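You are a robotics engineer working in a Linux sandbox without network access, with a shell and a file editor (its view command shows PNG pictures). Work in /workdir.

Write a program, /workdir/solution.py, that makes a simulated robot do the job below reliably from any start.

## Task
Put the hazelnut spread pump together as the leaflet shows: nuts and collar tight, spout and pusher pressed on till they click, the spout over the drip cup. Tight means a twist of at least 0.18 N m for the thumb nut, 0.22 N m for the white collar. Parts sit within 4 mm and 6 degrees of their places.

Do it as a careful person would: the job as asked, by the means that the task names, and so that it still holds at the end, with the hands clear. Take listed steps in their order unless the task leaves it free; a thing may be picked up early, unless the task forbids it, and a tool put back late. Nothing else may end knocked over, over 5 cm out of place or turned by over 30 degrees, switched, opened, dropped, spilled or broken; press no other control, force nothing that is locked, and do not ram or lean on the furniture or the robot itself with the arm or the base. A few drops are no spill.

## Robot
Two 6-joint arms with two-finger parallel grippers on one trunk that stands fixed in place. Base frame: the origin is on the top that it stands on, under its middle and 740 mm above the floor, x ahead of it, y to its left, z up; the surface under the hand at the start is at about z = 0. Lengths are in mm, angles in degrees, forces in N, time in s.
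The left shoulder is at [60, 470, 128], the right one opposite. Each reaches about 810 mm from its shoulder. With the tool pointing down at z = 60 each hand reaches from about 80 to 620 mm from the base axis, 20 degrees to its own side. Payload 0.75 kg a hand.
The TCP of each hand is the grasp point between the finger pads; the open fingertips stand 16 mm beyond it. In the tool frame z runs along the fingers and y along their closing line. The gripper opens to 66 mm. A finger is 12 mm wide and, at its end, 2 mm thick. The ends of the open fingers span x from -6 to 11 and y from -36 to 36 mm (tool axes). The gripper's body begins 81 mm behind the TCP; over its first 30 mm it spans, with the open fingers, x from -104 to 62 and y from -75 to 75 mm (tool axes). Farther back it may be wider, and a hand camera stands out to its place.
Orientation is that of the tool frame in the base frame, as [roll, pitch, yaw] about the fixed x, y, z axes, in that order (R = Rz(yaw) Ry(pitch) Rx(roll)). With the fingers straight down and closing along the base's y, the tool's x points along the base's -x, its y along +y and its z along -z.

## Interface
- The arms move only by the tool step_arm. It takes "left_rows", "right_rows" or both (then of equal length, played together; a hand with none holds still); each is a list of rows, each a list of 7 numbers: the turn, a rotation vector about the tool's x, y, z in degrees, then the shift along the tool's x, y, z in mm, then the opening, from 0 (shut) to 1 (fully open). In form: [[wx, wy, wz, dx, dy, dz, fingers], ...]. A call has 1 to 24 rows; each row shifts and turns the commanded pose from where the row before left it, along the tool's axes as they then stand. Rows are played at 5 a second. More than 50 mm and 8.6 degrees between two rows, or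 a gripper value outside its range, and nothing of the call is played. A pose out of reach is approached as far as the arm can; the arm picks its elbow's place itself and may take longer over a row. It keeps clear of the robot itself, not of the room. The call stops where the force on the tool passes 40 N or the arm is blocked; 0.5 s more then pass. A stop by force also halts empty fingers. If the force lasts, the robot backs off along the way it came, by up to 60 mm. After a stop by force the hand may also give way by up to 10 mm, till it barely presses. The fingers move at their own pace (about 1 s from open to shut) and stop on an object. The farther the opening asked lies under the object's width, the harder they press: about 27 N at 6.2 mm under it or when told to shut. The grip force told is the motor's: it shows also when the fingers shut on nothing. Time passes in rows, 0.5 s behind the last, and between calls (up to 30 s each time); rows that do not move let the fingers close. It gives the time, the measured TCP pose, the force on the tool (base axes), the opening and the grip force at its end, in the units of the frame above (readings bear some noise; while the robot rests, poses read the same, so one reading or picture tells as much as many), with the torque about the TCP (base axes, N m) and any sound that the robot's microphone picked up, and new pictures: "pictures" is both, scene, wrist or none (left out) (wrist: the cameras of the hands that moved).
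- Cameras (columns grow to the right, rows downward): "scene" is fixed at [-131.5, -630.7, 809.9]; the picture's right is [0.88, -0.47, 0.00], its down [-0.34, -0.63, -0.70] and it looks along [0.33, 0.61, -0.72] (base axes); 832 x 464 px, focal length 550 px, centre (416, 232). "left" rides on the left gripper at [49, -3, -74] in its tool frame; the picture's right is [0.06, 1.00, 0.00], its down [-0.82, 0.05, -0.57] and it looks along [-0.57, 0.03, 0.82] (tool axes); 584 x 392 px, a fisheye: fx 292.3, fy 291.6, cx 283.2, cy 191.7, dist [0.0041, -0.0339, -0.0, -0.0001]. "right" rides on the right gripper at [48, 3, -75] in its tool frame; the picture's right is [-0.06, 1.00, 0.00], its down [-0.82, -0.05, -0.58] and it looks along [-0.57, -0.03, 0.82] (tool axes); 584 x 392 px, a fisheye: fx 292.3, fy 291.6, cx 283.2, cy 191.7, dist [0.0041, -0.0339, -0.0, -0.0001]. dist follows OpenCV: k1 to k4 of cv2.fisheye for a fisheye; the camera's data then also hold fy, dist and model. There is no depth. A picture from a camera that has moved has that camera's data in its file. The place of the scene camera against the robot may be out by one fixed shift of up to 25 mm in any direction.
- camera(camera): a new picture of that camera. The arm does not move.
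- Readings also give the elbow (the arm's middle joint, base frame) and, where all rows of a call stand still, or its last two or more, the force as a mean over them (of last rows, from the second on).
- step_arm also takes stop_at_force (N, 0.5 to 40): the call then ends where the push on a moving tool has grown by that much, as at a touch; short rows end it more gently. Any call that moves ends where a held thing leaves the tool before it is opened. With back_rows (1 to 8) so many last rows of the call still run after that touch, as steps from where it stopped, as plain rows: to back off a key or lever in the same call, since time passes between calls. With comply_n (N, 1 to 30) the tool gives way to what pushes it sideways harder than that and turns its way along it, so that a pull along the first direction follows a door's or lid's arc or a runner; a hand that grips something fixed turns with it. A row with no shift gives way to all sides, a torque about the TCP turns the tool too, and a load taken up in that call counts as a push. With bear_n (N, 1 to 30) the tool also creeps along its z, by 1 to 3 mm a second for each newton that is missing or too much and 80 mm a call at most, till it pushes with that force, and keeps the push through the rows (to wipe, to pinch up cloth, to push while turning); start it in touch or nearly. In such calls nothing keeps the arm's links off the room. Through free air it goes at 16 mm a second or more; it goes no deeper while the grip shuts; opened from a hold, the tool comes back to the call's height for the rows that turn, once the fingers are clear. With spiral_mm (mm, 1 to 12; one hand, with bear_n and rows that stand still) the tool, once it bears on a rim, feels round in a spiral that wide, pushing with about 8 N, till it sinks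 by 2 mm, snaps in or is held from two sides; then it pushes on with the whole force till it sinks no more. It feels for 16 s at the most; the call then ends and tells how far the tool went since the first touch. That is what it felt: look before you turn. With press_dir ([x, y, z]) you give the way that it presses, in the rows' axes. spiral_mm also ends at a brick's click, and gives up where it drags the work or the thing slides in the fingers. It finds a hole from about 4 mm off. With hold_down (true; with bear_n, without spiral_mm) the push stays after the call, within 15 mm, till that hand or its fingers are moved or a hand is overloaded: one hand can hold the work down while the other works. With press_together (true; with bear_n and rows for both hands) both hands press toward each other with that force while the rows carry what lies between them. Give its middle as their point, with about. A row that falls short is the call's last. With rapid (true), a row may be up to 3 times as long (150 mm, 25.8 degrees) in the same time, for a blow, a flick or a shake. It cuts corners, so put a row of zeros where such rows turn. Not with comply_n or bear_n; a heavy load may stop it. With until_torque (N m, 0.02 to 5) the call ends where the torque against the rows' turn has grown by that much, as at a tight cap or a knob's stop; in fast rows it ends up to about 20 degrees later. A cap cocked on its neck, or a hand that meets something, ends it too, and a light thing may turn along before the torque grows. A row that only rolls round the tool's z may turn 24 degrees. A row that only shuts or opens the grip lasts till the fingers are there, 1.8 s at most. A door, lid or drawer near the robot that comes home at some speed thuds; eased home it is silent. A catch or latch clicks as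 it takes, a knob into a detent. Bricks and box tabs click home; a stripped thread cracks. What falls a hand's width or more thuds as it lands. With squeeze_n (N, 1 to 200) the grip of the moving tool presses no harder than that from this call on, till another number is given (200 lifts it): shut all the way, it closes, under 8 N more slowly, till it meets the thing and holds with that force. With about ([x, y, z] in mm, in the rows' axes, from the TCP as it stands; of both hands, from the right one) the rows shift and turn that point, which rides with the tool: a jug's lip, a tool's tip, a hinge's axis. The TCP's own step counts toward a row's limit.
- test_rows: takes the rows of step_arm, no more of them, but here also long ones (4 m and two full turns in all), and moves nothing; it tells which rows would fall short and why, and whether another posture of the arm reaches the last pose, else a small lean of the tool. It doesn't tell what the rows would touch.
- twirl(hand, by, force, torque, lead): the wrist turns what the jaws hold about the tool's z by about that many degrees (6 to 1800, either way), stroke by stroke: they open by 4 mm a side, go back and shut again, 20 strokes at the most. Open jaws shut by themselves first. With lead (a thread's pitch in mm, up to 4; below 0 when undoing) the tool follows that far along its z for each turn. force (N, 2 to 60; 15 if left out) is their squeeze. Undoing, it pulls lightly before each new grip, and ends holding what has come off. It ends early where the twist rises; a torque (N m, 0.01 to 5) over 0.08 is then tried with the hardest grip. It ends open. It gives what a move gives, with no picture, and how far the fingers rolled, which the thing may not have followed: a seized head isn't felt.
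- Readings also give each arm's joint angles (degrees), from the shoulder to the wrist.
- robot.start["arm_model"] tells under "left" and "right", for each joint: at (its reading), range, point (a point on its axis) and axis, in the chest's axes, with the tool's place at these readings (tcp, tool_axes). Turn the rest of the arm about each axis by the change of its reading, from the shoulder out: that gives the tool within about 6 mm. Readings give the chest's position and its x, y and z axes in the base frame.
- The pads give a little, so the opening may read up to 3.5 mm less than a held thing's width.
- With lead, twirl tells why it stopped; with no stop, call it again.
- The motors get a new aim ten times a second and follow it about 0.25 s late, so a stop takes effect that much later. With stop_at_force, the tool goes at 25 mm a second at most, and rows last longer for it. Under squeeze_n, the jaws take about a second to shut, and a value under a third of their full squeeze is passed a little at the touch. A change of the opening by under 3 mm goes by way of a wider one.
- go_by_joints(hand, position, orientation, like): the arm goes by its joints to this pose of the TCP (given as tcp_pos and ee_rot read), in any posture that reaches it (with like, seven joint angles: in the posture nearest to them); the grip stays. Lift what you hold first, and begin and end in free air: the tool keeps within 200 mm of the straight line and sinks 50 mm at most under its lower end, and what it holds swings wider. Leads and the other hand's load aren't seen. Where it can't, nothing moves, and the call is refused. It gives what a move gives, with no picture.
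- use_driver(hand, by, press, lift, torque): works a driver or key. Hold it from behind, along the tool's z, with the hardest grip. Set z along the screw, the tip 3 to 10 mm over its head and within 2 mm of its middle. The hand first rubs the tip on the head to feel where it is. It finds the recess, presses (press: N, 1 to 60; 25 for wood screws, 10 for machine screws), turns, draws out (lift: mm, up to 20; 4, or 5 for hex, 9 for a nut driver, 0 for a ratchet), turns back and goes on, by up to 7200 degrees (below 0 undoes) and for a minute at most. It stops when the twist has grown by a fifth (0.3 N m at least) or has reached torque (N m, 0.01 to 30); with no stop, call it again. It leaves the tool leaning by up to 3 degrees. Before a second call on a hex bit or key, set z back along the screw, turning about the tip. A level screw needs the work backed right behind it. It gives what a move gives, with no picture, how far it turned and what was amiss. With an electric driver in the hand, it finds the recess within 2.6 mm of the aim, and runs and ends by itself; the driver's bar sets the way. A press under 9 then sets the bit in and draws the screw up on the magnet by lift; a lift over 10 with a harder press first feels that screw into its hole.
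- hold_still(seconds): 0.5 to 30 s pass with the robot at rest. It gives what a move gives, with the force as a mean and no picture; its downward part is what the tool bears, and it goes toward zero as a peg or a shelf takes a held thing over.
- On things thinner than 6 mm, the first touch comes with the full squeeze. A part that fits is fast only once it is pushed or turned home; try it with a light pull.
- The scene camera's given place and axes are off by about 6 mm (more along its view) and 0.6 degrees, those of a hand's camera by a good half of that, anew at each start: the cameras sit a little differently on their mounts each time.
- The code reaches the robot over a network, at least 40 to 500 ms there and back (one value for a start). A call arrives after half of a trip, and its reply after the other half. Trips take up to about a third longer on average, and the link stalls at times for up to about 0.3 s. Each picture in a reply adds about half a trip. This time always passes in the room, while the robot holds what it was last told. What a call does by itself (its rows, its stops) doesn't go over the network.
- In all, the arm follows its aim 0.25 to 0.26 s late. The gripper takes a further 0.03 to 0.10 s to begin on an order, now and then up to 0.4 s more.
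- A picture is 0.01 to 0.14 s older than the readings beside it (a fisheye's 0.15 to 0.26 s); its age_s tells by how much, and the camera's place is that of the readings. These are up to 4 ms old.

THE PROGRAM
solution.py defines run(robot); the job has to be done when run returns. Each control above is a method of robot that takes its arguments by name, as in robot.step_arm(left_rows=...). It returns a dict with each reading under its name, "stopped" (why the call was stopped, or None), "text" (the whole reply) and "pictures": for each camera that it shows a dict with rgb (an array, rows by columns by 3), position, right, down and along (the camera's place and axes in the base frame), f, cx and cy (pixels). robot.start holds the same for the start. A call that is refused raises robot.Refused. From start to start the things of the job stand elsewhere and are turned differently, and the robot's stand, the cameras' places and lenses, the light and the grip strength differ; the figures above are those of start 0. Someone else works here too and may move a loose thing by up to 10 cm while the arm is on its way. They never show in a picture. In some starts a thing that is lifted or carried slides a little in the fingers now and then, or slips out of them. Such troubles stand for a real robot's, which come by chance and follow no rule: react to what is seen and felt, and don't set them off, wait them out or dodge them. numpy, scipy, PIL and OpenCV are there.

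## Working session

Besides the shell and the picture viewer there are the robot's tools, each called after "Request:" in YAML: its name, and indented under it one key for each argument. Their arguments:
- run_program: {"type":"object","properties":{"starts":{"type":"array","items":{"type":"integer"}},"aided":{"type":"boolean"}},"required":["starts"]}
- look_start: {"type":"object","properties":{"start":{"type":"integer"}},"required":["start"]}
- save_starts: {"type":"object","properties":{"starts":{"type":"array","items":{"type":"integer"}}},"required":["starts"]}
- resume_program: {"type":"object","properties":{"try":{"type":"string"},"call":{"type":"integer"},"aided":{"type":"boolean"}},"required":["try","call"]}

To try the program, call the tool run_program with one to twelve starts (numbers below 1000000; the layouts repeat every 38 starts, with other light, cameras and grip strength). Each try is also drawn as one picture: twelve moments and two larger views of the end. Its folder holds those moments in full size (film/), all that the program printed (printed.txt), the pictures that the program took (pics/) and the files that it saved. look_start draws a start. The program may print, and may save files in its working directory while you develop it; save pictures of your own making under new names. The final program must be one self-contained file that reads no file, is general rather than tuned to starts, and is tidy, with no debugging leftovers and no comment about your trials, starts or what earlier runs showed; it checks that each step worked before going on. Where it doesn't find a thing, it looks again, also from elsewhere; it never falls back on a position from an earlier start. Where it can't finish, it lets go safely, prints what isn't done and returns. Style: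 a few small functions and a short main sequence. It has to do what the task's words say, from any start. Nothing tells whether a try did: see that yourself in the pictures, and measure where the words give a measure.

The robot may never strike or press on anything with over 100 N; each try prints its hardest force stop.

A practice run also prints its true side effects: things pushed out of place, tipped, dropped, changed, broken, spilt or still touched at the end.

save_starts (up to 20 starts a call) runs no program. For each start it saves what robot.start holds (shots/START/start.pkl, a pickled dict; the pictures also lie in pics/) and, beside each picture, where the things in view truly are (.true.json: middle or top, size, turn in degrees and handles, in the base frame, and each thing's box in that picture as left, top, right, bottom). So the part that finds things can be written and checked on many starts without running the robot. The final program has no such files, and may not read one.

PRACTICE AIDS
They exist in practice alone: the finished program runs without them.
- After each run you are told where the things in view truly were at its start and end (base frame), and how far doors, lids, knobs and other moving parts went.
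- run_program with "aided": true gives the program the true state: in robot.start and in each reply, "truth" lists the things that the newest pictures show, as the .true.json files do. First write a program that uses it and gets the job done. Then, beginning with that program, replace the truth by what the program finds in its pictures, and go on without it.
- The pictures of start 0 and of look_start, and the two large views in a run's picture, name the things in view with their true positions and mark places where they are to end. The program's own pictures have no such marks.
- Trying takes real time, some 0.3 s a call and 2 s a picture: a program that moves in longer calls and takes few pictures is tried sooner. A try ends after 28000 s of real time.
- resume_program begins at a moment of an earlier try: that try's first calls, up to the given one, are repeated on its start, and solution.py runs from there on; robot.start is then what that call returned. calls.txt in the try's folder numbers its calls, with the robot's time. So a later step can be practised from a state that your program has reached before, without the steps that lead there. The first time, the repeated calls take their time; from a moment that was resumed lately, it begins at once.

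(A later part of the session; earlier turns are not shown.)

```bash
cd /workdir; wc -l src/*.py; cat src/a_geometry.py src/b_things.py
```

```text
  143 src/a_geometry.py
  154 src/b_things.py
  198 src/c_camera.py
  184 src/d_finding.py
  177 src/e_hand.py
  159 src/f_planning.py
  149 src/g_looking.py
  173 src/h_handling.py
  137 src/i_job.py
 1474 total
"""Puts the hazelnut spread pump together as its leaflet shows.

The hand cameras survey the table and calibrate the arms. Then each part is
found, gripped, measured in the fingers, brought to its place and checked there.
Lengths are in mm, angles in degrees; a pose is a 4 x 4 matrix.
"""
import collections
import contextlib
import functools
import itertools
import re

import cv2
import numpy as np
from numpy.linalg import inv, norm
from scipy.linalg import block_diag
from scipy.optimize import least_squares
from scipy.spatial.transform import Rotation


class Trouble(Exception):
    """A step did not work out."""


# ---------------------------------------------------------------- poses and arms

SIDES = {"left": 1, "right": -1}
UPPER_ARM, FOREARM, WRIST, CRANK = 305.94, 300.0, 199.7, 11.31
JOINT_RANGE = np.array([(-175, 175), (-104, 70), (2, 178), (-175, 175), (-105, 126), (-175, 175)])


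def shift(x=0.0, y=0.0, z=0.0):
    pose = np.tile(np.eye(4), np.broadcast(x, y, z).shape + (1, 1))
    pose[..., 0, 3], pose[..., 1, 3], pose[..., 2, 3] = x, y, z
    return pose


def turn(axis, angle):
    i, j = {"x": (1, 2), "y": (2, 0), "z": (0, 1)}[axis]
    pose, angle = np.tile(np.eye(4), np.shape(angle) + (1, 1)), np.radians(angle)
    pose[..., i, i] = pose[..., j, j] = np.cos(angle)
    pose[..., j, i], pose[..., i, j] = np.sin(angle), -np.sin(angle)
    return pose


def raised(pose, height):
    return shift(z=height) @ pose


def moved_to(pose, point):
    return shift(*point - pose[:3, 3]) @ pose


def upright(pose):
    """That pose, standing flat on the table."""
    return shift(*pose[:2, 3]) @ turn("z", np.degrees(np.arctan2(pose[1, 0], pose[0, 0])))


def about(pivot, move):
    """A move, given in a pivot's frame, as one in the base frame."""
    return pivot @ move @ inv(pivot)


def as_pose(steps):
    """Rotation vector and shift (six numbers) to a pose."""
    steps = np.array(steps, float)
    pose = shift(*steps[..., 3:].T)
    pose[..., :3, :3] = Rotation.from_rotvec(steps[..., :3], degrees=True).as_matrix()
    return pose


def as_steps(pose):
    return np.concatenate([Rotation.from_matrix(pose[..., :3, :3]).as_rotvec(degrees=True), pose[..., :3, 3]], -1)


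def carry(pose, points):
    return np.asarray(points, float) @ np.swapaxes(pose[..., :3, :3], -1, -2) + (
        pose[:3, 3] if pose.ndim == 2 else pose[..., None, :3, 3])


def unit(vectors):
    return vectors / (norm(vectors, axis=-1, keepdims=True) + 1e-12)


def grid(*axes):
    return [a.ravel() for a in np.meshgrid(*axes, indexing="ij")]


def links(side, joints):
    """Poses of the elbow, the wrist and the tool."""
    q = np.moveaxis(np.asarray(joints, float), -1, 0)
    elbow = shift(60, 470 * side, 128) @ turn("z", -side * q[0]) @ turn("y", q[1]) @ shift(60, 0, 300)
    wrist = elbow @ turn("y", q[2]) @ turn("z", -side * q[3]) @ shift(z=FOREARM) @ turn("y", q[4])
    return elbow, wrist, wrist @ turn("z", -side * q[5]) @ shift(z=WRIST)


def joints_for(side, tool):
    """Joint angles (elbow up) for tool poses, and the wrist's distance from the shoulder."""
    x, y, z = np.moveaxis(tool[..., :3, 3] - WRIST * tool[..., :3, 2] - (60, 470 * side, 128), -1, 0)
    reach = np.sqrt(x * x + y * y + z * z)
    d = np.clip(reach, 20, UPPER_ARM + FOREARM - 0.5)
    heading = np.degrees(np.arctan2(y, x))
    lean = np.degrees(np.arctan2(np.hypot(x, y), z) - np.arccos((UPPER_ARM**2 + d * d - FOREARM**2) / (2 * UPPER_ARM * d)))
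    bend = 180 - np.degrees(np.arccos((UPPER_ARM**2 + FOREARM**2 - d * d) / (2 * UPPER_ARM * FOREARM)))
    rest = turn("y", -lean - bend) @ turn("z", -heading) @ tool
    wrist = np.degrees([-side * np.arctan2(rest[..., 1, 2], rest[..., 0, 2]), np.arccos(np.clip(rest[..., 2, 2], -1, 1)),
                        -side * np.arctan2(rest[..., 2, 1], -rest[..., 2, 0])])
    return np.stack([-side * heading, lean - CRANK, bend + CRANK, *wrist], -1), reach


class Arm:
    """An arm's kinematics, with the errors of its readings as far as they are known."""

    def __init__(self, name, reply):
        self.name, self.side, self.reply = name, SIDES[name], reply
        self.shoulder = np.array([60.0, 470 * self.side, 128])
        self.errors = np.zeros(12)  # six joint offsets, the base's shift, the camera's turn
        picture = reply["pictures"][name]
        camera = shift(*picture["position"])
        camera[:3, :3] = Rotation.from_matrix(np.array([picture[k] for k in ("right", "down", "along")]).T).as_matrix()
        self.sighted = inv(self.reading()) @ camera

    def reading(self):
        pose = shift(*self.reply[self.name + "_tcp_pos"])
        pose[:3, :3] = Rotation.from_euler("xyz", self.reply[self.name + "_ee_rot"], degrees=True).as_matrix()
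        return pose

    def joints(self):
        return joints_for(self.side, self.reading())[0]

    def gap(self):
        return self.reply[self.name + "_finger_gap"]

    def tool(self, joints=None):
        joints = self.joints() if joints is None else joints
        return shift(*self.errors[6:9]) @ links(self.side, joints + self.errors[:6])[2]

    def solve(self, tool):
        joints, reach = joints_for(self.side, shift(*-self.errors[6:9]) @ tool)
        return joints - self.errors[:6], reach

    def mount(self):
        return shift(z=8) @ as_pose([*self.errors[9:], 0, 0, -8]) @ self.sighted
# ---------------------------------------------------------------- things

def stretch(start, end, count):
    """Points along a line, each with the step that it stands for."""
    step = (np.array(end, float) - start) / count
    return np.hstack([start + np.outer(np.arange(count) + 0.5, step), np.tile(step, (count, 1))])


def rim(size, height):
    """Points and steps around a circle (size is its radius) or a rectangle (its half widths)."""
    if np.isscalar(size):
        count = int(24 + size)
        angle = np.arange(count) * 2 * np.pi / count
        x, y, step = size * np.cos(angle), size * np.sin(angle), 2 * np.pi / count
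        return np.c_[x, y, 0 * x + height, -y * step, x * step, 0 * x]
    corners = np.array([(1, 1, 1), (-1, 1, 1), (-1, -1, 1), (1, -1, 1)]) * (*size, height)
    return np.vstack([stretch(corners[i - 1], corners[i], int(8 + size[1 - i % 2] / 4)) for i in range(4)])


class Solid:
    """A cylinder, a box or (without height) a ball, along the z of its place. Without a colour it shows no edges."""

    def __init__(self, colour, size, low, high, bore=0, place=np.eye(4)):
        self.colour, self.size, self.low, self.high, self.bore, self.place = colour, size, low, high, bore, place
        self.round, self.ball = np.isscalar(size), low == high
        self.rims = [rim(size, low), rim(size, high)] + ([rim(bore, high)] if bore else [])

    def edges(self, eye):
        """Points and steps along the edges and, as seen from the eye, the outline."""
        if self.ball:
            to_eye = eye - (0, 0, self.low)
            share = min(self.size**2 / (to_eye @ to_eye), 0.9)
            facing = turn("z", np.degrees(np.arctan2(eye[1], eye[0]))) @ turn("y", np.degrees(np.arccos(unit(to_eye)[2])))
            outline = rim(self.size * np.sqrt(1 - share), share * norm(to_eye))
            return np.hstack([carry(shift(z=self.low) @ facing, outline[:, :3]), outline[:, 3:] @ facing[:3, :3].T])
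        if self.round:
            angles = np.arctan2(eye[1], eye[0]) + np.arccos(min(1, self.size / (np.hypot(*eye[:2]) + 1e-9))) * np.array([1, -1])
            feet = self.size * np.c_[np.cos(angles), np.sin(angles)]
        else:
            feet = np.array([(1, 1), (-1, 1), (-1, -1), (1, -1)]) * self.size
        count = int(4 + (self.high - self.low) / 5)
        return np.vstack(self.rims + [stretch((*foot, self.low), (*foot, self.high), count) for foot in feet])

    def hides(self, eye, points):
        """Which points it hides from the eye."""
        way = points - eye + 1e-9

        def between(axis, low, high):
            a, b = (low - eye[axis]) / way[:, axis], (high - eye[axis]) / way[:, axis]
            return np.minimum(a, b), np.maximum(a, b)

        def within(size, margin):
            if np.isscalar(size):
                a, b = (way[:, :2] ** 2).sum(1), way[:, :2] @ eye[:2]
                root = np.sqrt(np.maximum(b * b - a * (eye[:2] @ eye[:2] - (size + margin) ** 2), 0))
                return (-b - root) / a, (-b + root) / a
            (a, b), (c, d) = (between(i, -size[i] - margin, size[i] + margin) for i in (0, 1))
            return np.maximum(a, c), np.minimum(b, d)

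        core = 0.65 * self.size if self.ball else -0.1
        (a, b), (c, d) = within(core if self.ball else self.size, -0.1), between(2, self.low - core, self.high + core)
        enters, leaves = np.maximum(np.maximum(a, c), 0), np.minimum(np.minimum(b, d), 1 - 0.3 / norm(way, axis=1))
        a, b = within(self.bore, 0.1) if self.bore else (1, 0)
        return (leaves > enters + 1e-6) & ~((a <= enters) & (b >= leaves))

    def distance(self, points):
        """How far points lie outside of it (negative inside), its bore counting as filled."""
        x, y, z = np.moveaxis(points, -1, 0)
        if self.ball:
            return np.sqrt(x * x + y * y + (z - self.low) ** 2) - self.size
        outside = [np.hypot(x, y) - self.size] if self.round else [abs(x) - self.size[0], abs(y) - self.size[1]]
        outside.append(np.maximum(self.low - z, z - self.high))
        return np.sqrt(sum(np.maximum(o, 0) ** 2 for o in outside)) + np.minimum(np.max(outside, 0), 0)


STUDS = [shift(x=72), shift(x=-72)]
SHAPES = {
    "housing": [Solid("light", (88, 66), 0, 82.5, 50.5), Solid("light", (42, 38), 0, 9, (36.5, 29), shift(y=-102)),
                Solid("light", (60, 0.1), 37, 73, 0, shift(y=-66)), Solid(None, 51, 0, 13)]
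    + [Solid("light", *size, 0, stud) for stud in STUDS for size in ((8, 82.5, 105), (2.8, 105, 127))],
    "drip cup": [Solid("dark", (34, 26.2), 0, 17.8)],
    "liner": [Solid("yellow", 48.75, 0, 93, 46.9)],
    "cover": [Solid("dark", (88, 52), 0, 5.8), Solid("dark", 20.6, 11.3, 23, 16.8), Solid(None, 19.5, 5.8, 11.3, 16.8)]
    + [Solid("dark", 3.65, 5.6, 5.81, 0, stud) for stud in STUDS],
    "thumb nut": [Solid("yellow", 13.6, 5.3, 16, 3.2), Solid("yellow", 10.4, 0, 5.3)],
    "barrel": [Solid("light", 16, 2, 108), Solid("light", 20.7, 108, 122, 13.8), Solid(None, 14, 0, 2)],
    "ball": [Solid("light", 7.8, 8, 8)],
    "spring": [Solid("light", 11.8, 3, 69.7, 10.2), Solid(None, 11.8, 0, 3, 10.2)],
    "piston": [Solid("blue", 12.3, 0, 17.1), Solid("light", 5.9, 17.1, 91.5)],
    "collar": [Solid("light", 27.1, 0, 28, 6.45)],
    "portion ring": [Solid("red", 11.9, 0, 15.9, 6.35)],
    "spout": [Solid("light", 13.4, 0, 25.4), Solid("light", 5, 25.4, 37), Solid(None, 4.8, 0, 20, 0, shift(y=-102)),
              Solid("light", 4.85, 13.4, 102, 0, shift(z=18.2) @ turn("x", 90.4))],
    "pusher": [Solid("brown", 20, 7.2, 17.2), Solid("brown", 10, 0, 7.2)],
    "block": [Solid("light", (120, 30), 0, 28)]
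    + [Solid("dark", size, 27.8, 28.01, 0, shift(x)) for x, size in ((-90, 17), (-25, 13), (35, 13))],
    "leaflet": [Solid("light", (210, 1.5), 0, 305, 0, shift(y=-95) @ turn("x", -30)), Solid("light", (210, 96), 0, 3.5)],
    "stand": [Solid("dark", 52, 0, 110), Solid("dark", 32, 0, 520, 0, shift(z=107) @ turn("y", -18.5))]
    + [Solid("dark", 105, 0, 220, 0, shift(60, y)) for y in (470, -470)],
}


class Thing:
    """Something that stands on the table, sits on another thing or is held in a hand."""

    def __init__(self, name, pose=None):
        self.name, self.solids, self.base, self.place, self.seat = name, SHAPES[name], None, pose, None
        self.coloured = [s for s in self.solids if s.colour]
        self.hull = np.vstack([carry(s.place, s.edges(np.array([1e4, 0, 0]))[:, :3]) for s in self.solids])
        self.middle = (self.hull.min(0) + self.hull.max(0)) / 2
        self.radius = norm(self.hull - self.middle, axis=1).max()
        self.missed_at, self.gripped_as = [], []
        self.round = all(s.round and np.allclose(s.place, np.eye(4)) for s in self.solids)

    @property
    def pose(self):
        return self.place if self.base is None else self.base.pose @ self.place

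    def put(self, pose, base=None):
        self.base, self.place = base, pose if base is None else inv(base.pose) @ pose

    def centre(self):
        return carry(self.pose, self.middle)

    def resting(self, tilt):
        """Its pose when it rests on the table at that tilt, its middle over the origin."""
        pose = turn("x", tilt) @ shift(*-self.middle)
        return shift(z=-carry(pose, self.hull)[:, 2].min()) @ pose

    def lay_down(self):
        pose = upright(self.pose) if self.pose[2, 2] > 0.9 else self.pose
        self.put(raised(pose, -carry(pose, self.hull)[:, 2].min()))

    def rides_on(self, other):
        return self is other or self.base is other

    def edges(self, eye):
        found = []
        for solid in self.coloured:
            pose = self.pose @ solid.place
            edges = solid.edges(carry(inv(pose), eye))
            found.append(np.hstack([carry(pose, edges[:, :3]), edges[:, 3:] @ pose[:3, :3].T]))
        return np.vstack(found)

    def hides(self, eye, points):
        to_centre, hidden = self.centre() - eye, np.zeros(len(points), bool)
        near = norm(np.cross(unit(points - eye), to_centre), axis=1) < self.radius
        for solid in self.solids if near.any() else ():
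            back = inv(self.pose @ solid.place)
            hidden[near] |= solid.hides(carry(back, eye), carry(back, points[near]))
        return hidden

    def distance(self, points):
        return np.min([s.distance(carry(inv(self.pose @ s.place), points)) for s in self.solids], 0)
```

```bash
cd /workdir; cat src/c_camera.py src/d_finding.py
```

```text
# ---------------------------------------------------------------- pictures

FINGER_OUTLINE = np.array([(-28, 7, -56), (-2.4, -0.1, 15.7), (7.5, -0.1, 15.7), (7.5, 1.3, 15.7),
                           (19.5, 22, -38), (25.5, 25, -44), (25.5, 120, -44)])
FINGER_EDGES = np.array([[(7.5, -0.1, 15.7), (-2.4, -0.1, 15.7)], [(-2.4, -0.1, 15.7), (-17.6, 4.15, -26.7)],
                         [(7.5, 1.28, 15.7), (12.9, 13.6, -11.7)]])


COLOURS = {"table": [(0, 0, 0), (0.02, 0, 0.04), (-0.01, 0, -0.04)], "light": [(0.12, -0.1, 0.03), (0.1, -0.08, -0.005)],
           "dark": [(0.12, -0.08, -0.06), (0.06, -0.02, -0.12)], "yellow": [(0.22, -0.45, -0.02), (0.45, -1.1, 0)],
           "red": [(0.55, -0.08, -0.03), (1, -0.15, -0.06)], "brown": [(0.4, -0.28, -0.04)], "blue": [(-0.2, 0.35, -0.04)]}


def lookup(image, pixels):
    flat = pixels.reshape(-1, 2).astype(np.float32)
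    padded = np.resize(flat, (len(flat) // 1000 + 1, 1000, 2))
    values = cv2.remap(image, padded, None, cv2.INTER_LINEAR)
    return values.reshape(-1, *image.shape[2:])[:len(flat)].reshape(pixels.shape[:-1] + image.shape[2:])


FINE, COARSE = 0.6, 1.5


def slopes(rgb, blur):
    lab = cv2.GaussianBlur(cv2.cvtColor(rgb.astype(np.float32) / 255, cv2.COLOR_RGB2Lab), (0, 0), blur)
    dx, dy = (cv2.Sobel(lab, cv2.CV_32F, i, 1 - i) / 8 for i in (1, 0))
    return np.dstack([(dx * dx).sum(2), (dy * dy).sum(2), 2 * (dx * dy).sum(2)])


def contrast(slope, pixels, normals):
    """How much more the colour changes across an edge than along it."""
    xx, yy, xy = np.moveaxis(lookup(slope, pixels), -1, 0)
    nx, ny = normals[..., 0], normals[..., 1]
    across = np.maximum(xx * nx * nx + yy * ny * ny + xy * nx * ny, 0)
    return np.maximum(np.sqrt(across) - np.sqrt(np.maximum(xx + yy - across, 0)), 0)


def nearest_edges(slope, pixels, normals, spread):
    """The way from each pixel to the likeliest edge along its normal, and that edge's weight."""
    way = np.arange(-3 * spread, 3 * spread + 0.01, 0.5 if spread > 1 else 0.25)
    sharp = contrast(slope, pixels[:, None] + way[:, None] * normals[:, None], normals[:, None])
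    merit = sharp / (sharp + 6) * np.exp(-(way / spread) ** 2 / 4)
    merit[:, 1:-1] *= (sharp[:, 1:-1] >= sharp[:, :-2]) & (sharp[:, 1:-1] >= sharp[:, 2:])
    merit[:, [0, -1]] = 0
    best = merit.argmax(1)
    near = sharp**4 * (abs(way - way[best, None]) < 1.3) + 1e-12
    peak = sharp[np.arange(len(best)), best] * (best > 0)
    return (near * way).sum(1) / near.sum(1), (peak / (peak + 2)) ** 2


class Shot:
    """A hand camera's picture with the arm's state when it was taken."""

    def __init__(self, arm, picture):
        self.arm, self.joints, self.gap, self.rgb = arm, arm.joints(), arm.gap(), picture["rgb"]
        self.focal, self.centre = np.array([picture["f"], picture["fy"]]), np.array([picture["cx"], picture["cy"]])
        self.lens = [*picture["dist"][::-1], 1]
        self.error = np.eye(4)
        self.mask_fingers()

    @functools.lru_cache(16)
    def slopes(self, blur):
        return slopes(self.rgb, blur)

    def camera(self):
        return self.error @ self.arm.tool(self.joints) @ self.arm.mount()

    def pixels(self, points):
        """Where points, given in the camera's frame, show."""
        off = np.hypot(points[..., 0], points[..., 1]) + 1e-9
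        angle = np.minimum(np.arctan2(off, points[..., 2]), 1.5)
        return points[..., :2] * (angle * np.polyval(self.lens, angle**2) / off)[..., None] * self.focal + self.centre

    def rays(self, pixels):
        flat = (pixels - self.centre) / self.focal
        angle = seen = norm(flat, axis=-1, keepdims=True)
        for _ in range(6):
            angle = seen / np.polyval(self.lens, angle**2)
        return np.concatenate([unit(flat) * np.sin(angle), np.cos(angle)], -1)

    def edge_pixels(self, points, tangents):
        """Pixels of edge points, the edges' normals there and the length that each point stands for."""
        pixels = self.pixels(points)
        along = (self.pixels(points + 0.01 * tangents) - pixels) * 100
        return pixels, unit(along)[..., ::-1] * (-1, 1), norm(along, axis=-1)

    def outline(self, things, scene):
        """The points of these things' edges that show: owners, points (camera's frame), pixels, normals, weights."""
        camera = self.camera()
        edges = [thing.edges(camera[:3, 3]) for thing in things]
        owners, edges = np.repeat(np.arange(len(things)), [len(e) for e in edges]), np.vstack(edges)
        points = carry(inv(camera), edges[:, :3])
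        pixels, normals, lengths = self.edge_pixels(points, edges[:, 3:] @ camera[:3, :3])
        shows = (lookup(self.clear, pixels) > 0) & (points[:, 2] > 20)
        for thing in scene:
            shows[shows] = ~thing.hides(camera[:3, 3], edges[shows, :3])
        return owners[shows], points[shows], pixels[shows], normals[shows], np.minimum(lengths[shows] / 3, 2)

    def tints(self):
        """Red and blue against green, and the brightness, as logarithms."""
        red, green, blue = np.log(cv2.GaussianBlur(self.rgb, (0, 0), 0.7) + np.float32(4)).transpose(2, 0, 1)
        return np.dstack([red - green, blue - green, 0.08 * green])

    def colours(self):
        """For each pixel, which of the COLOURS it has, counting from 1; 0 where the fingers hide it."""
        usual = np.float32([t for tints in COLOURS.values() for t in tints])
        numbers = np.repeat(np.arange(len(COLOURS)) + 1, [len(tints) for tints in COLOURS.values()])
        likeness = (self.tints() - self.arm.table_tint) @ usual.T - (usual**2).sum(1) / 2
        return (numbers[likeness.argmax(2)] * self.clear).astype(np.uint8)

    def mask_fingers(self):
        rows, columns = np.indices(self.rgb.shape[:2])
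        hidden = (np.hypot(columns - self.centre[0], rows - self.centre[1]) > 1.04 * self.focal[0]).astype(np.uint8)
        for side in (1, -1):
            corners = (FINGER_OUTLINE + (0, self.gap / 2, 0)) * (1, side, 1)
            outline = self.pixels(carry(inv(self.arm.mount()), np.vstack(np.linspace(corners[:-1], corners[1:], 12, axis=1))))
            cv2.fillPoly(hidden, [np.vstack([outline, (outline[-1, 0], 900), (outline[0, 0], 900)]).round().astype(np.int32)], 1)
        hidden[[0, -1]] = hidden[:, [0, -1]] = 1
        self.clear = 1 - cv2.dilate(hidden, np.ones((5, 5)))


def sight_camera(arm, shots):
    """Finds the camera's place on the gripper from the edges of the fingers."""
    shot, ends = shots[0], FINGER_EDGES + (0, np.median([s.gap for s in shots]) / 2, 0)
    ends = np.vstack([ends, ends * (1, -1, 1)])
    counts = (8, 30, 30) * 2
    points = np.vstack([a + np.outer(np.linspace(0.1, 0.9, n), b - a) for (a, b), n in zip(ends, counts)])
    tangents = np.repeat(ends[:, 1] - ends[:, 0], counts, 0)
    usual = np.median([s.rgb for s in shots], 0)
    fine, coarse = slopes(usual, FINE), slopes(usual, 2)
    view = inv(arm.sighted)
    normals = shot.edge_pixels(carry(view, points), tangents @ view[:3, :3].T)[1]
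    tries = np.array(grid([0], [0], [0], *[np.arange(-15, 15.1, 1.25)] * 3)).T
    merit = contrast(coarse, shot.pixels(carry(view @ as_pose(tries), points)), normals)
    steps = tries[np.sqrt(merit).sum(1).argmax()]
    for spread in (3, 2, 1, 1):
        def place(x):
            return shot.pixels(carry(view @ as_pose(x), points))
        way, weight = nearest_edges(fine, place(steps), normals, spread)
        edges = place(steps) + way[:, None] * normals
        steps = least_squares(lambda x: np.r_[((place(x) - edges) * normals).sum(1) * weight, 2 * x[:3]],
                              steps, loss="cauchy", f_scale=0.4 * spread).x
    arm.sighted = inv(as_pose(steps)) @ arm.sighted
    for shot in shots:
        shot.mask_fingers()


def table_tint(shots):
    """The commonest tint of what lies between the arms."""
    tints = []
    for shot in shots:
        pixels = shot.pixels(carry(inv(shot.camera()), np.c_[(*grid(range(50, 500, 15), range(-450, 451, 15), [0]),)]))
        tints.append(lookup(shot.tints(), pixels)[lookup(shot.clear, pixels) > 0])
    return np.median(np.vstack(tints), 0)


ERROR_SPREAD = np.tile([1, 0.5, 0.5, 2.5, 2.5, 2.5, 5, 5, 1, 0.3, 0.3, 0.3], len(SIDES))


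def shared_features(shots):
    """Pairs of pictures and the rays, in their cameras' frames, to spots that both show."""
    sift, found, pairs = cv2.SIFT_create(contrastThreshold=0.02), [], []
    for shot in shots:
        mask = cv2.erode(shot.clear, np.ones((11, 11)))
        spots, looks = sift.detectAndCompute(cv2.cvtColor(shot.rgb, cv2.COLOR_RGB2GRAY), mask)
        found.append((shot.rays(np.array([s.pt for s in spots]).reshape(-1, 2) - 0.25), looks))
    for (i, (rays_i, looks_i)), (j, (rays_j, looks_j)) in itertools.combinations(enumerate(found), 2):
        if min(len(rays_i), len(rays_j)) > 1:
            pairs += [(i, j, rays_i[a.queryIdx], rays_j[a.trainIdx])
                      for a, b in cv2.BFMatcher().knnMatch(looks_i, looks_j, 2) if a.distance < 0.7 * b.distance]
    return [np.array(column) for column in zip(*pairs)]


def cameras_with(errors, arms, shots):
    for arm, own in zip(arms, errors.reshape(2, -1)):
        arm.errors = own
    return np.array([shot.camera() for shot in shots])


def calibrate(arms, shots):
    """Finds the errors of the arms' readings: with them, the rays to each shared spot meet."""
    first, second, rays_a, rays_b = shared_features(shots)

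    def misses(errors):
        cameras = cameras_with(errors, arms, shots)
        a, b = (np.einsum("nij,nj->ni", cameras[k, :3, :3], rays) for k, rays in ((first, rays_a), (second, rays_b)))
        base = cameras[second, :3, 3] - cameras[first, :3, 3]
        a_side, b_side = np.cross(a, base), np.cross(b, base)
        return 290 * (a_side * b).sum(1) / np.sqrt((a_side**2 + b_side**2).sum(1) + 1)

    errors, prior = np.zeros(24), np.diag(ERROR_SPREAD ** -2.0) * 10
    for spread in np.repeat([16, 8, 4, 2, 1.2], 3):
        miss = misses(errors)
        slope = np.array([misses(errors + e) - miss for e in np.eye(24) * 0.01]) * 100
        weighted = slope / (1 + (miss / spread) ** 2) ** 2 / spread**2
        errors = errors - np.linalg.solve(weighted @ slope.T + prior, weighted @ miss + prior @ errors)
    cameras_with(errors, arms, shots)
# ---------------------------------------------------------------- measuring and finding

ON_TABLE, UNDER_HAND = (0.01, 0.01, 30, 30, 30, 0.01), (0.01, 0.01, 30, 30, 30, 0.6)
CAMERA_SLACK = (0.04, 0.04, 0.04, 0.2, 0.2, 0.2)
RIGID = (0.001,) * 6
CELL, LEVELS = 4, (4, 12, 22, 45, 75, 105, 180)
TILTS = {"barrel": (0, 87.4), "spring": (0, 90), "piston": (0, 94.8), "thumb nut": (0, 90), "portion ring": (0, 90)}


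def edge_terms(shot, things, scene, pivots, moved, spread):
    """How far the edges in a shot lie from those of the things, and how that changes with steps about the pivots."""
    owners, points, pixels, normals, weights = shot.outline(things, scene)
    way, sharp = nearest_edges(shot.slopes(FINE), pixels, normals, spread)
    slope = ((shot.pixels(points + 0.01 * np.eye(3)[:, None]) - pixels) * normals).sum(2).T * 100
    columns = []
    for back, signs in zip([*inv(pivots) @ shot.camera(), np.eye(4)], moved + [[-1] * len(things)]):
        along = slope @ back[:3, :3].T * np.array(signs)[owners, None]
        columns += [np.radians(np.cross(carry(back, points), along)), along]
    return np.hstack(columns), way, weights * sharp


def fit(shots, scene, loose, slack=RIGID, passes=(4, 2.5, 1.5, 1, 1)):
    """Moves the loose things (thing, pivot, spread of its six steps) till their edges lie on those in the shots.
    The cameras move too, within their slack (six spreads, or the covariance of all their steps)."""
    movers, pivots, spreads = map(list, zip(*loose))
    things = [t for t in scene if any(t.rides_on(m) for m in movers)]
    moved = [[t.rides_on(m) for t in things] for m in movers]
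    starts, errors = [(m.place, m.place @ inv(m.pose)) for m in movers], [s.error for s in shots]
    frames = np.array(pivots + [s.camera() for s in shots])
    slack = slack if np.ndim(slack) == 2 else np.diag(np.tile(slack, len(shots)) ** 2)
    prior = block_diag(np.diag(np.concatenate(spreads) ** -2.0), inv(slack))
    steps, shared = np.zeros(len(prior)), 6 * len(movers)
    for spread in passes:
        terms, change = [edge_terms(shot, things, scene, pivots, moved, spread) for shot in shots], np.zeros(len(prior))
        for _ in range(3):
            firmness, pull = prior.copy(), -prior @ steps
            for k, (slope, way, weights) in enumerate(terms):
                own = np.r_[:shared, shared + 6 * k + np.arange(6)]
                weighted = slope.T * weights / (1 + ((way - slope @ change[own]) / (0.5 * spread + 0.1)) ** 2) ** 2
                firmness[np.ix_(own, own)] += weighted @ slope
                pull[own] += weighted @ way
            change = np.linalg.solve(firmness, pull)
        steps += change
        moves = about(frames, as_pose(steps.reshape(-1, 6)))
        for mover, (place, to_base), move in zip(movers, starts, moves):
            mover.place = about(to_base, move) @ place
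        for shot, error, move in zip(shots, errors, moves[len(movers):]):
            shot.error = move @ error


def recalibrate(arms, shots, scene, things):
    """Corrects the arms' errors so that these things, of known size, stand on the table in all shots."""
    errors = np.concatenate([arm.errors for arm in arms])
    changed = [cameras_with(errors + e, arms, shots) for e in np.eye(24) * 0.01]
    back = inv(cameras_with(errors, arms, shots))
    effects = np.array([as_steps(back @ cameras).ravel() for cameras in changed]) * 100
    slack = effects.T * ERROR_SPREAD**2 @ effects + np.diag(np.tile(CAMERA_SLACK, len(shots)) ** 2)
    fit(shots, scene, [(thing, shift(*thing.centre()), ON_TABLE) for thing in things], slack, (3, 2, 1.5, 1))
    steps = as_steps(back @ cameras_with(errors, arms, shots)).ravel()
    for shot in shots:
        shot.error = np.eye(4)
    cameras_with(errors + ERROR_SPREAD**2 * (effects @ np.linalg.solve(slack, steps)), arms, shots)


def slide(thing, shots, scene, moves):
    """Moves the thing by that one of the moves which puts its edges on the most contrast."""
    merit = np.zeros(len(moves))
    for shot in shots:
        _, points, _, normals, weights = shot.outline([t for t in scene if t.rides_on(thing)], scene)
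        few = slice(None, None, 1 + len(points) // 150)
        pixels = shot.pixels(carry(about(inv(shot.camera()), moves), points[few]))
        sharp = contrast(shot.slopes(COARSE), pixels, normals[few])
        merit += (sharp / (sharp + 2) * lookup(shot.clear, pixels)) @ weights[few] * few.step
    thing.put(moves[merit.argmax()] @ thing.pose, thing.base)


def match(thing, shots, scene, trust=0):
    """The share of the thing's edges that the shots show where they should be; with trust, few edges tell little."""
    found, total = trust / 2, trust + 5
    for shot in shots:
        _, _, pixels, normals, weights = shot.outline([t for t in scene if t.rides_on(thing)], scene)
        way, sharp = nearest_edges(shot.slopes(FINE), pixels, normals, 1)
        found, total = found + (weights * np.sqrt(sharp) * np.exp(-way**2 / 2)).sum(), total + weights.sum()
    return found / total


def best_views(shots, point, count):
    """The shots that show a point from nearest."""
    def distance(shot):
        local = carry(inv(shot.camera()), point)
        return norm(local) + 500 * (lookup(shot.clear, shot.pixels(local[None]))[0] == 0)
    return sorted(shots, key=distance)[:count]


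class Plan:
    """How many of the shots show each colour at the spots of level planes over the table."""

    def __init__(self, shots, low=(-200, -720), high=(860, 720)):
        self.shots, self.shares = shots, {}
        self.spots = x, y = np.mgrid[low[0]:high[0]:CELL, low[1]:high[1]:CELL]
        for level in LEVELS:
            spots, counts = np.float32(np.dstack([x, y, 0 * x + level, 0 * x + 1])), np.zeros((len(COLOURS) + 1, x.size))
            for shot in shots:
                points = cv2.transform(spots, inv(shot.camera())[:3])
                colours = cv2.remap(shot.colours, np.float32(shot.pixels(points)), None, cv2.INTER_NEAREST)
                counts[colours.ravel(), np.arange(x.size)] += (np.einsum("ijk,ijk->ij", points, points).ravel() / 300**2) ** -1.5
            self.shares[level] = dict(zip(COLOURS, np.float32(counts[1:] / (counts[1:].sum(0) + 0.02)).reshape(-1, *x.shape)))

    def table(self):
        """The table top, as a flat box."""
        bare = cv2.morphologyEx(np.uint8(self.shares[LEVELS[0]]["table"] > 0.6), cv2.MORPH_OPEN, np.ones((7, 7)))
        _, patches, sizes, _ = cv2.connectedComponentsWithStats(bare)
        middle, size, angle = cv2.minAreaRect(np.float32(self.spots[:, patches == 1 + sizes[1:, -1].argmax()].T))
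        return Solid("table", (size[0] / 2, size[1] / 2), -5000, 5000, 0, shift(*middle) @ turn("z", angle))

    def likeness(self, thing, stride):
        """For each shift of the thing from the origin: how far it has its colours there, and table around it."""
        reach = int(thing.radius / CELL / stride) + 4
        x, y = CELL * stride * np.mgrid[-reach:reach + 1, -reach:reach + 1]
        top, footprint, inside, around, areas = carry(thing.pose, thing.hull)[:, 2].max(), np.inf, [], [], []

        def mean(share, mask):
            return cv2.filter2D(share[::stride, ::stride], -1, np.float32(mask / mask.sum()), borderType=cv2.BORDER_CONSTANT)

        for level in [level for level in LEVELS if level < top + 1]:
            points, shares = np.dstack([x, y, 0 * x + level]), self.shares[level]
            distances = np.array([s.distance(carry(inv(thing.pose @ s.place), points)) for s in thing.coloured])
            footprint = np.minimum(footprint, distances.min(0))
            for colour in {s.colour for s, d in zip(thing.coloured, distances) if d.min() < stride}:
                cut = distances[[s.colour == colour for s in thing.coloured]].min(0) < stride
                plain = colour in ("light", "dark")
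                share = (0.5 * shares[colour] + 0.5 * (shares["light"] + shares["dark"])) if plain else shares[colour]
                inside.append(np.log(mean(share, cut) + 0.01))
                around.append(mean(shares["table"], abs(footprint - 9) < 5))
                areas.append(cut.sum() * (1 if plain else 4))
        return np.exp(2 * np.average(inside, 0, areas)) * (np.average(around, 0, areas) + 0.05)

    def guesses(self, thing, tilt):
        """Poses of the thing at that tilt with their likeness, the likeliest first."""
        found, rest, stride = [], thing.resting(tilt), 1 + int(thing.radius / 90)
        for yaw in [0] if thing.round and not tilt else np.arange(0, 360, 7.5 if thing.radius > 50 else 15):
            thing.put(turn("z", yaw) @ rest)
            likeness = self.likeness(thing, stride)
            peaks = np.argwhere((likeness == cv2.dilate(likeness, np.ones((7, 7)))) & (likeness > 0.03))
            found += [(likeness[i, j], shift(*self.spots[:, i * stride, j * stride]) @ thing.pose) for i, j in peaks]
        return sorted(found, key=lambda guess: -guess[0])


def sideways(reach):
    return shift(*grid(*[np.linspace(-reach, reach, 15)] * 2))


def refit(thing, shots, scene, reach, spread=ON_TABLE):
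    """Fits a thing on the table to the shots, within some reach of where it is; gives how well it matches."""
    thing.lay_down()
    slide(thing, shots, scene, sideways(reach))
    fit(shots, scene, [(thing, shift(*thing.centre()), spread)], passes=(4, 2.5, 1.5, 1))
    return match(thing, shots, scene)


def find(thing, plan, scene, table):
    """Puts the thing where colours and edges speak most for it; gives how well they do."""
    others, best = [t for t in scene if not t.rides_on(thing)], (0, thing.pose)
    for tilt in TILTS.get(thing.name, [0]):
        tried, first = [], 0
        for likeness, pose in plan.guesses(thing, tilt):
            hull = carry(pose, thing.hull[::7])
            core = hull.mean(0) + (hull - hull.mean(0)) * np.resize([1, 0.1, 0.4, 0.7], len(hull))[:, None]
            if len(tried) > 5 or likeness < 0.45 * first:
                break
            if (any(norm(hull - h, axis=1).mean() < 0.3 * thing.radius + 8 for h in tried)
                    or np.mean(table.distance(carry(inv(table.place), hull)) > -12) > 0.35
                    or any(np.mean(t.distance(core) < 1) > 0.12 for t in others)):
                continue
            tried, first = tried + [hull], first or likeness
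            thing.put(pose)
            merit = refit(thing, best_views(plan.shots, thing.centre(), 7), scene, 8 + thing.radius / 6)
            merit *= 0.65 ** sum(norm(thing.centre() - spot) < 15 for spot in thing.missed_at)
            LOG.append((thing.name, tilt, likeness, merit, thing.pose))  # dev
            best = max(best, (merit * likeness**0.5, thing.pose), key=lambda b: b[0])
        if best[0] > 0.33:
            break
    thing.put(best[1])
    return best[0]
```

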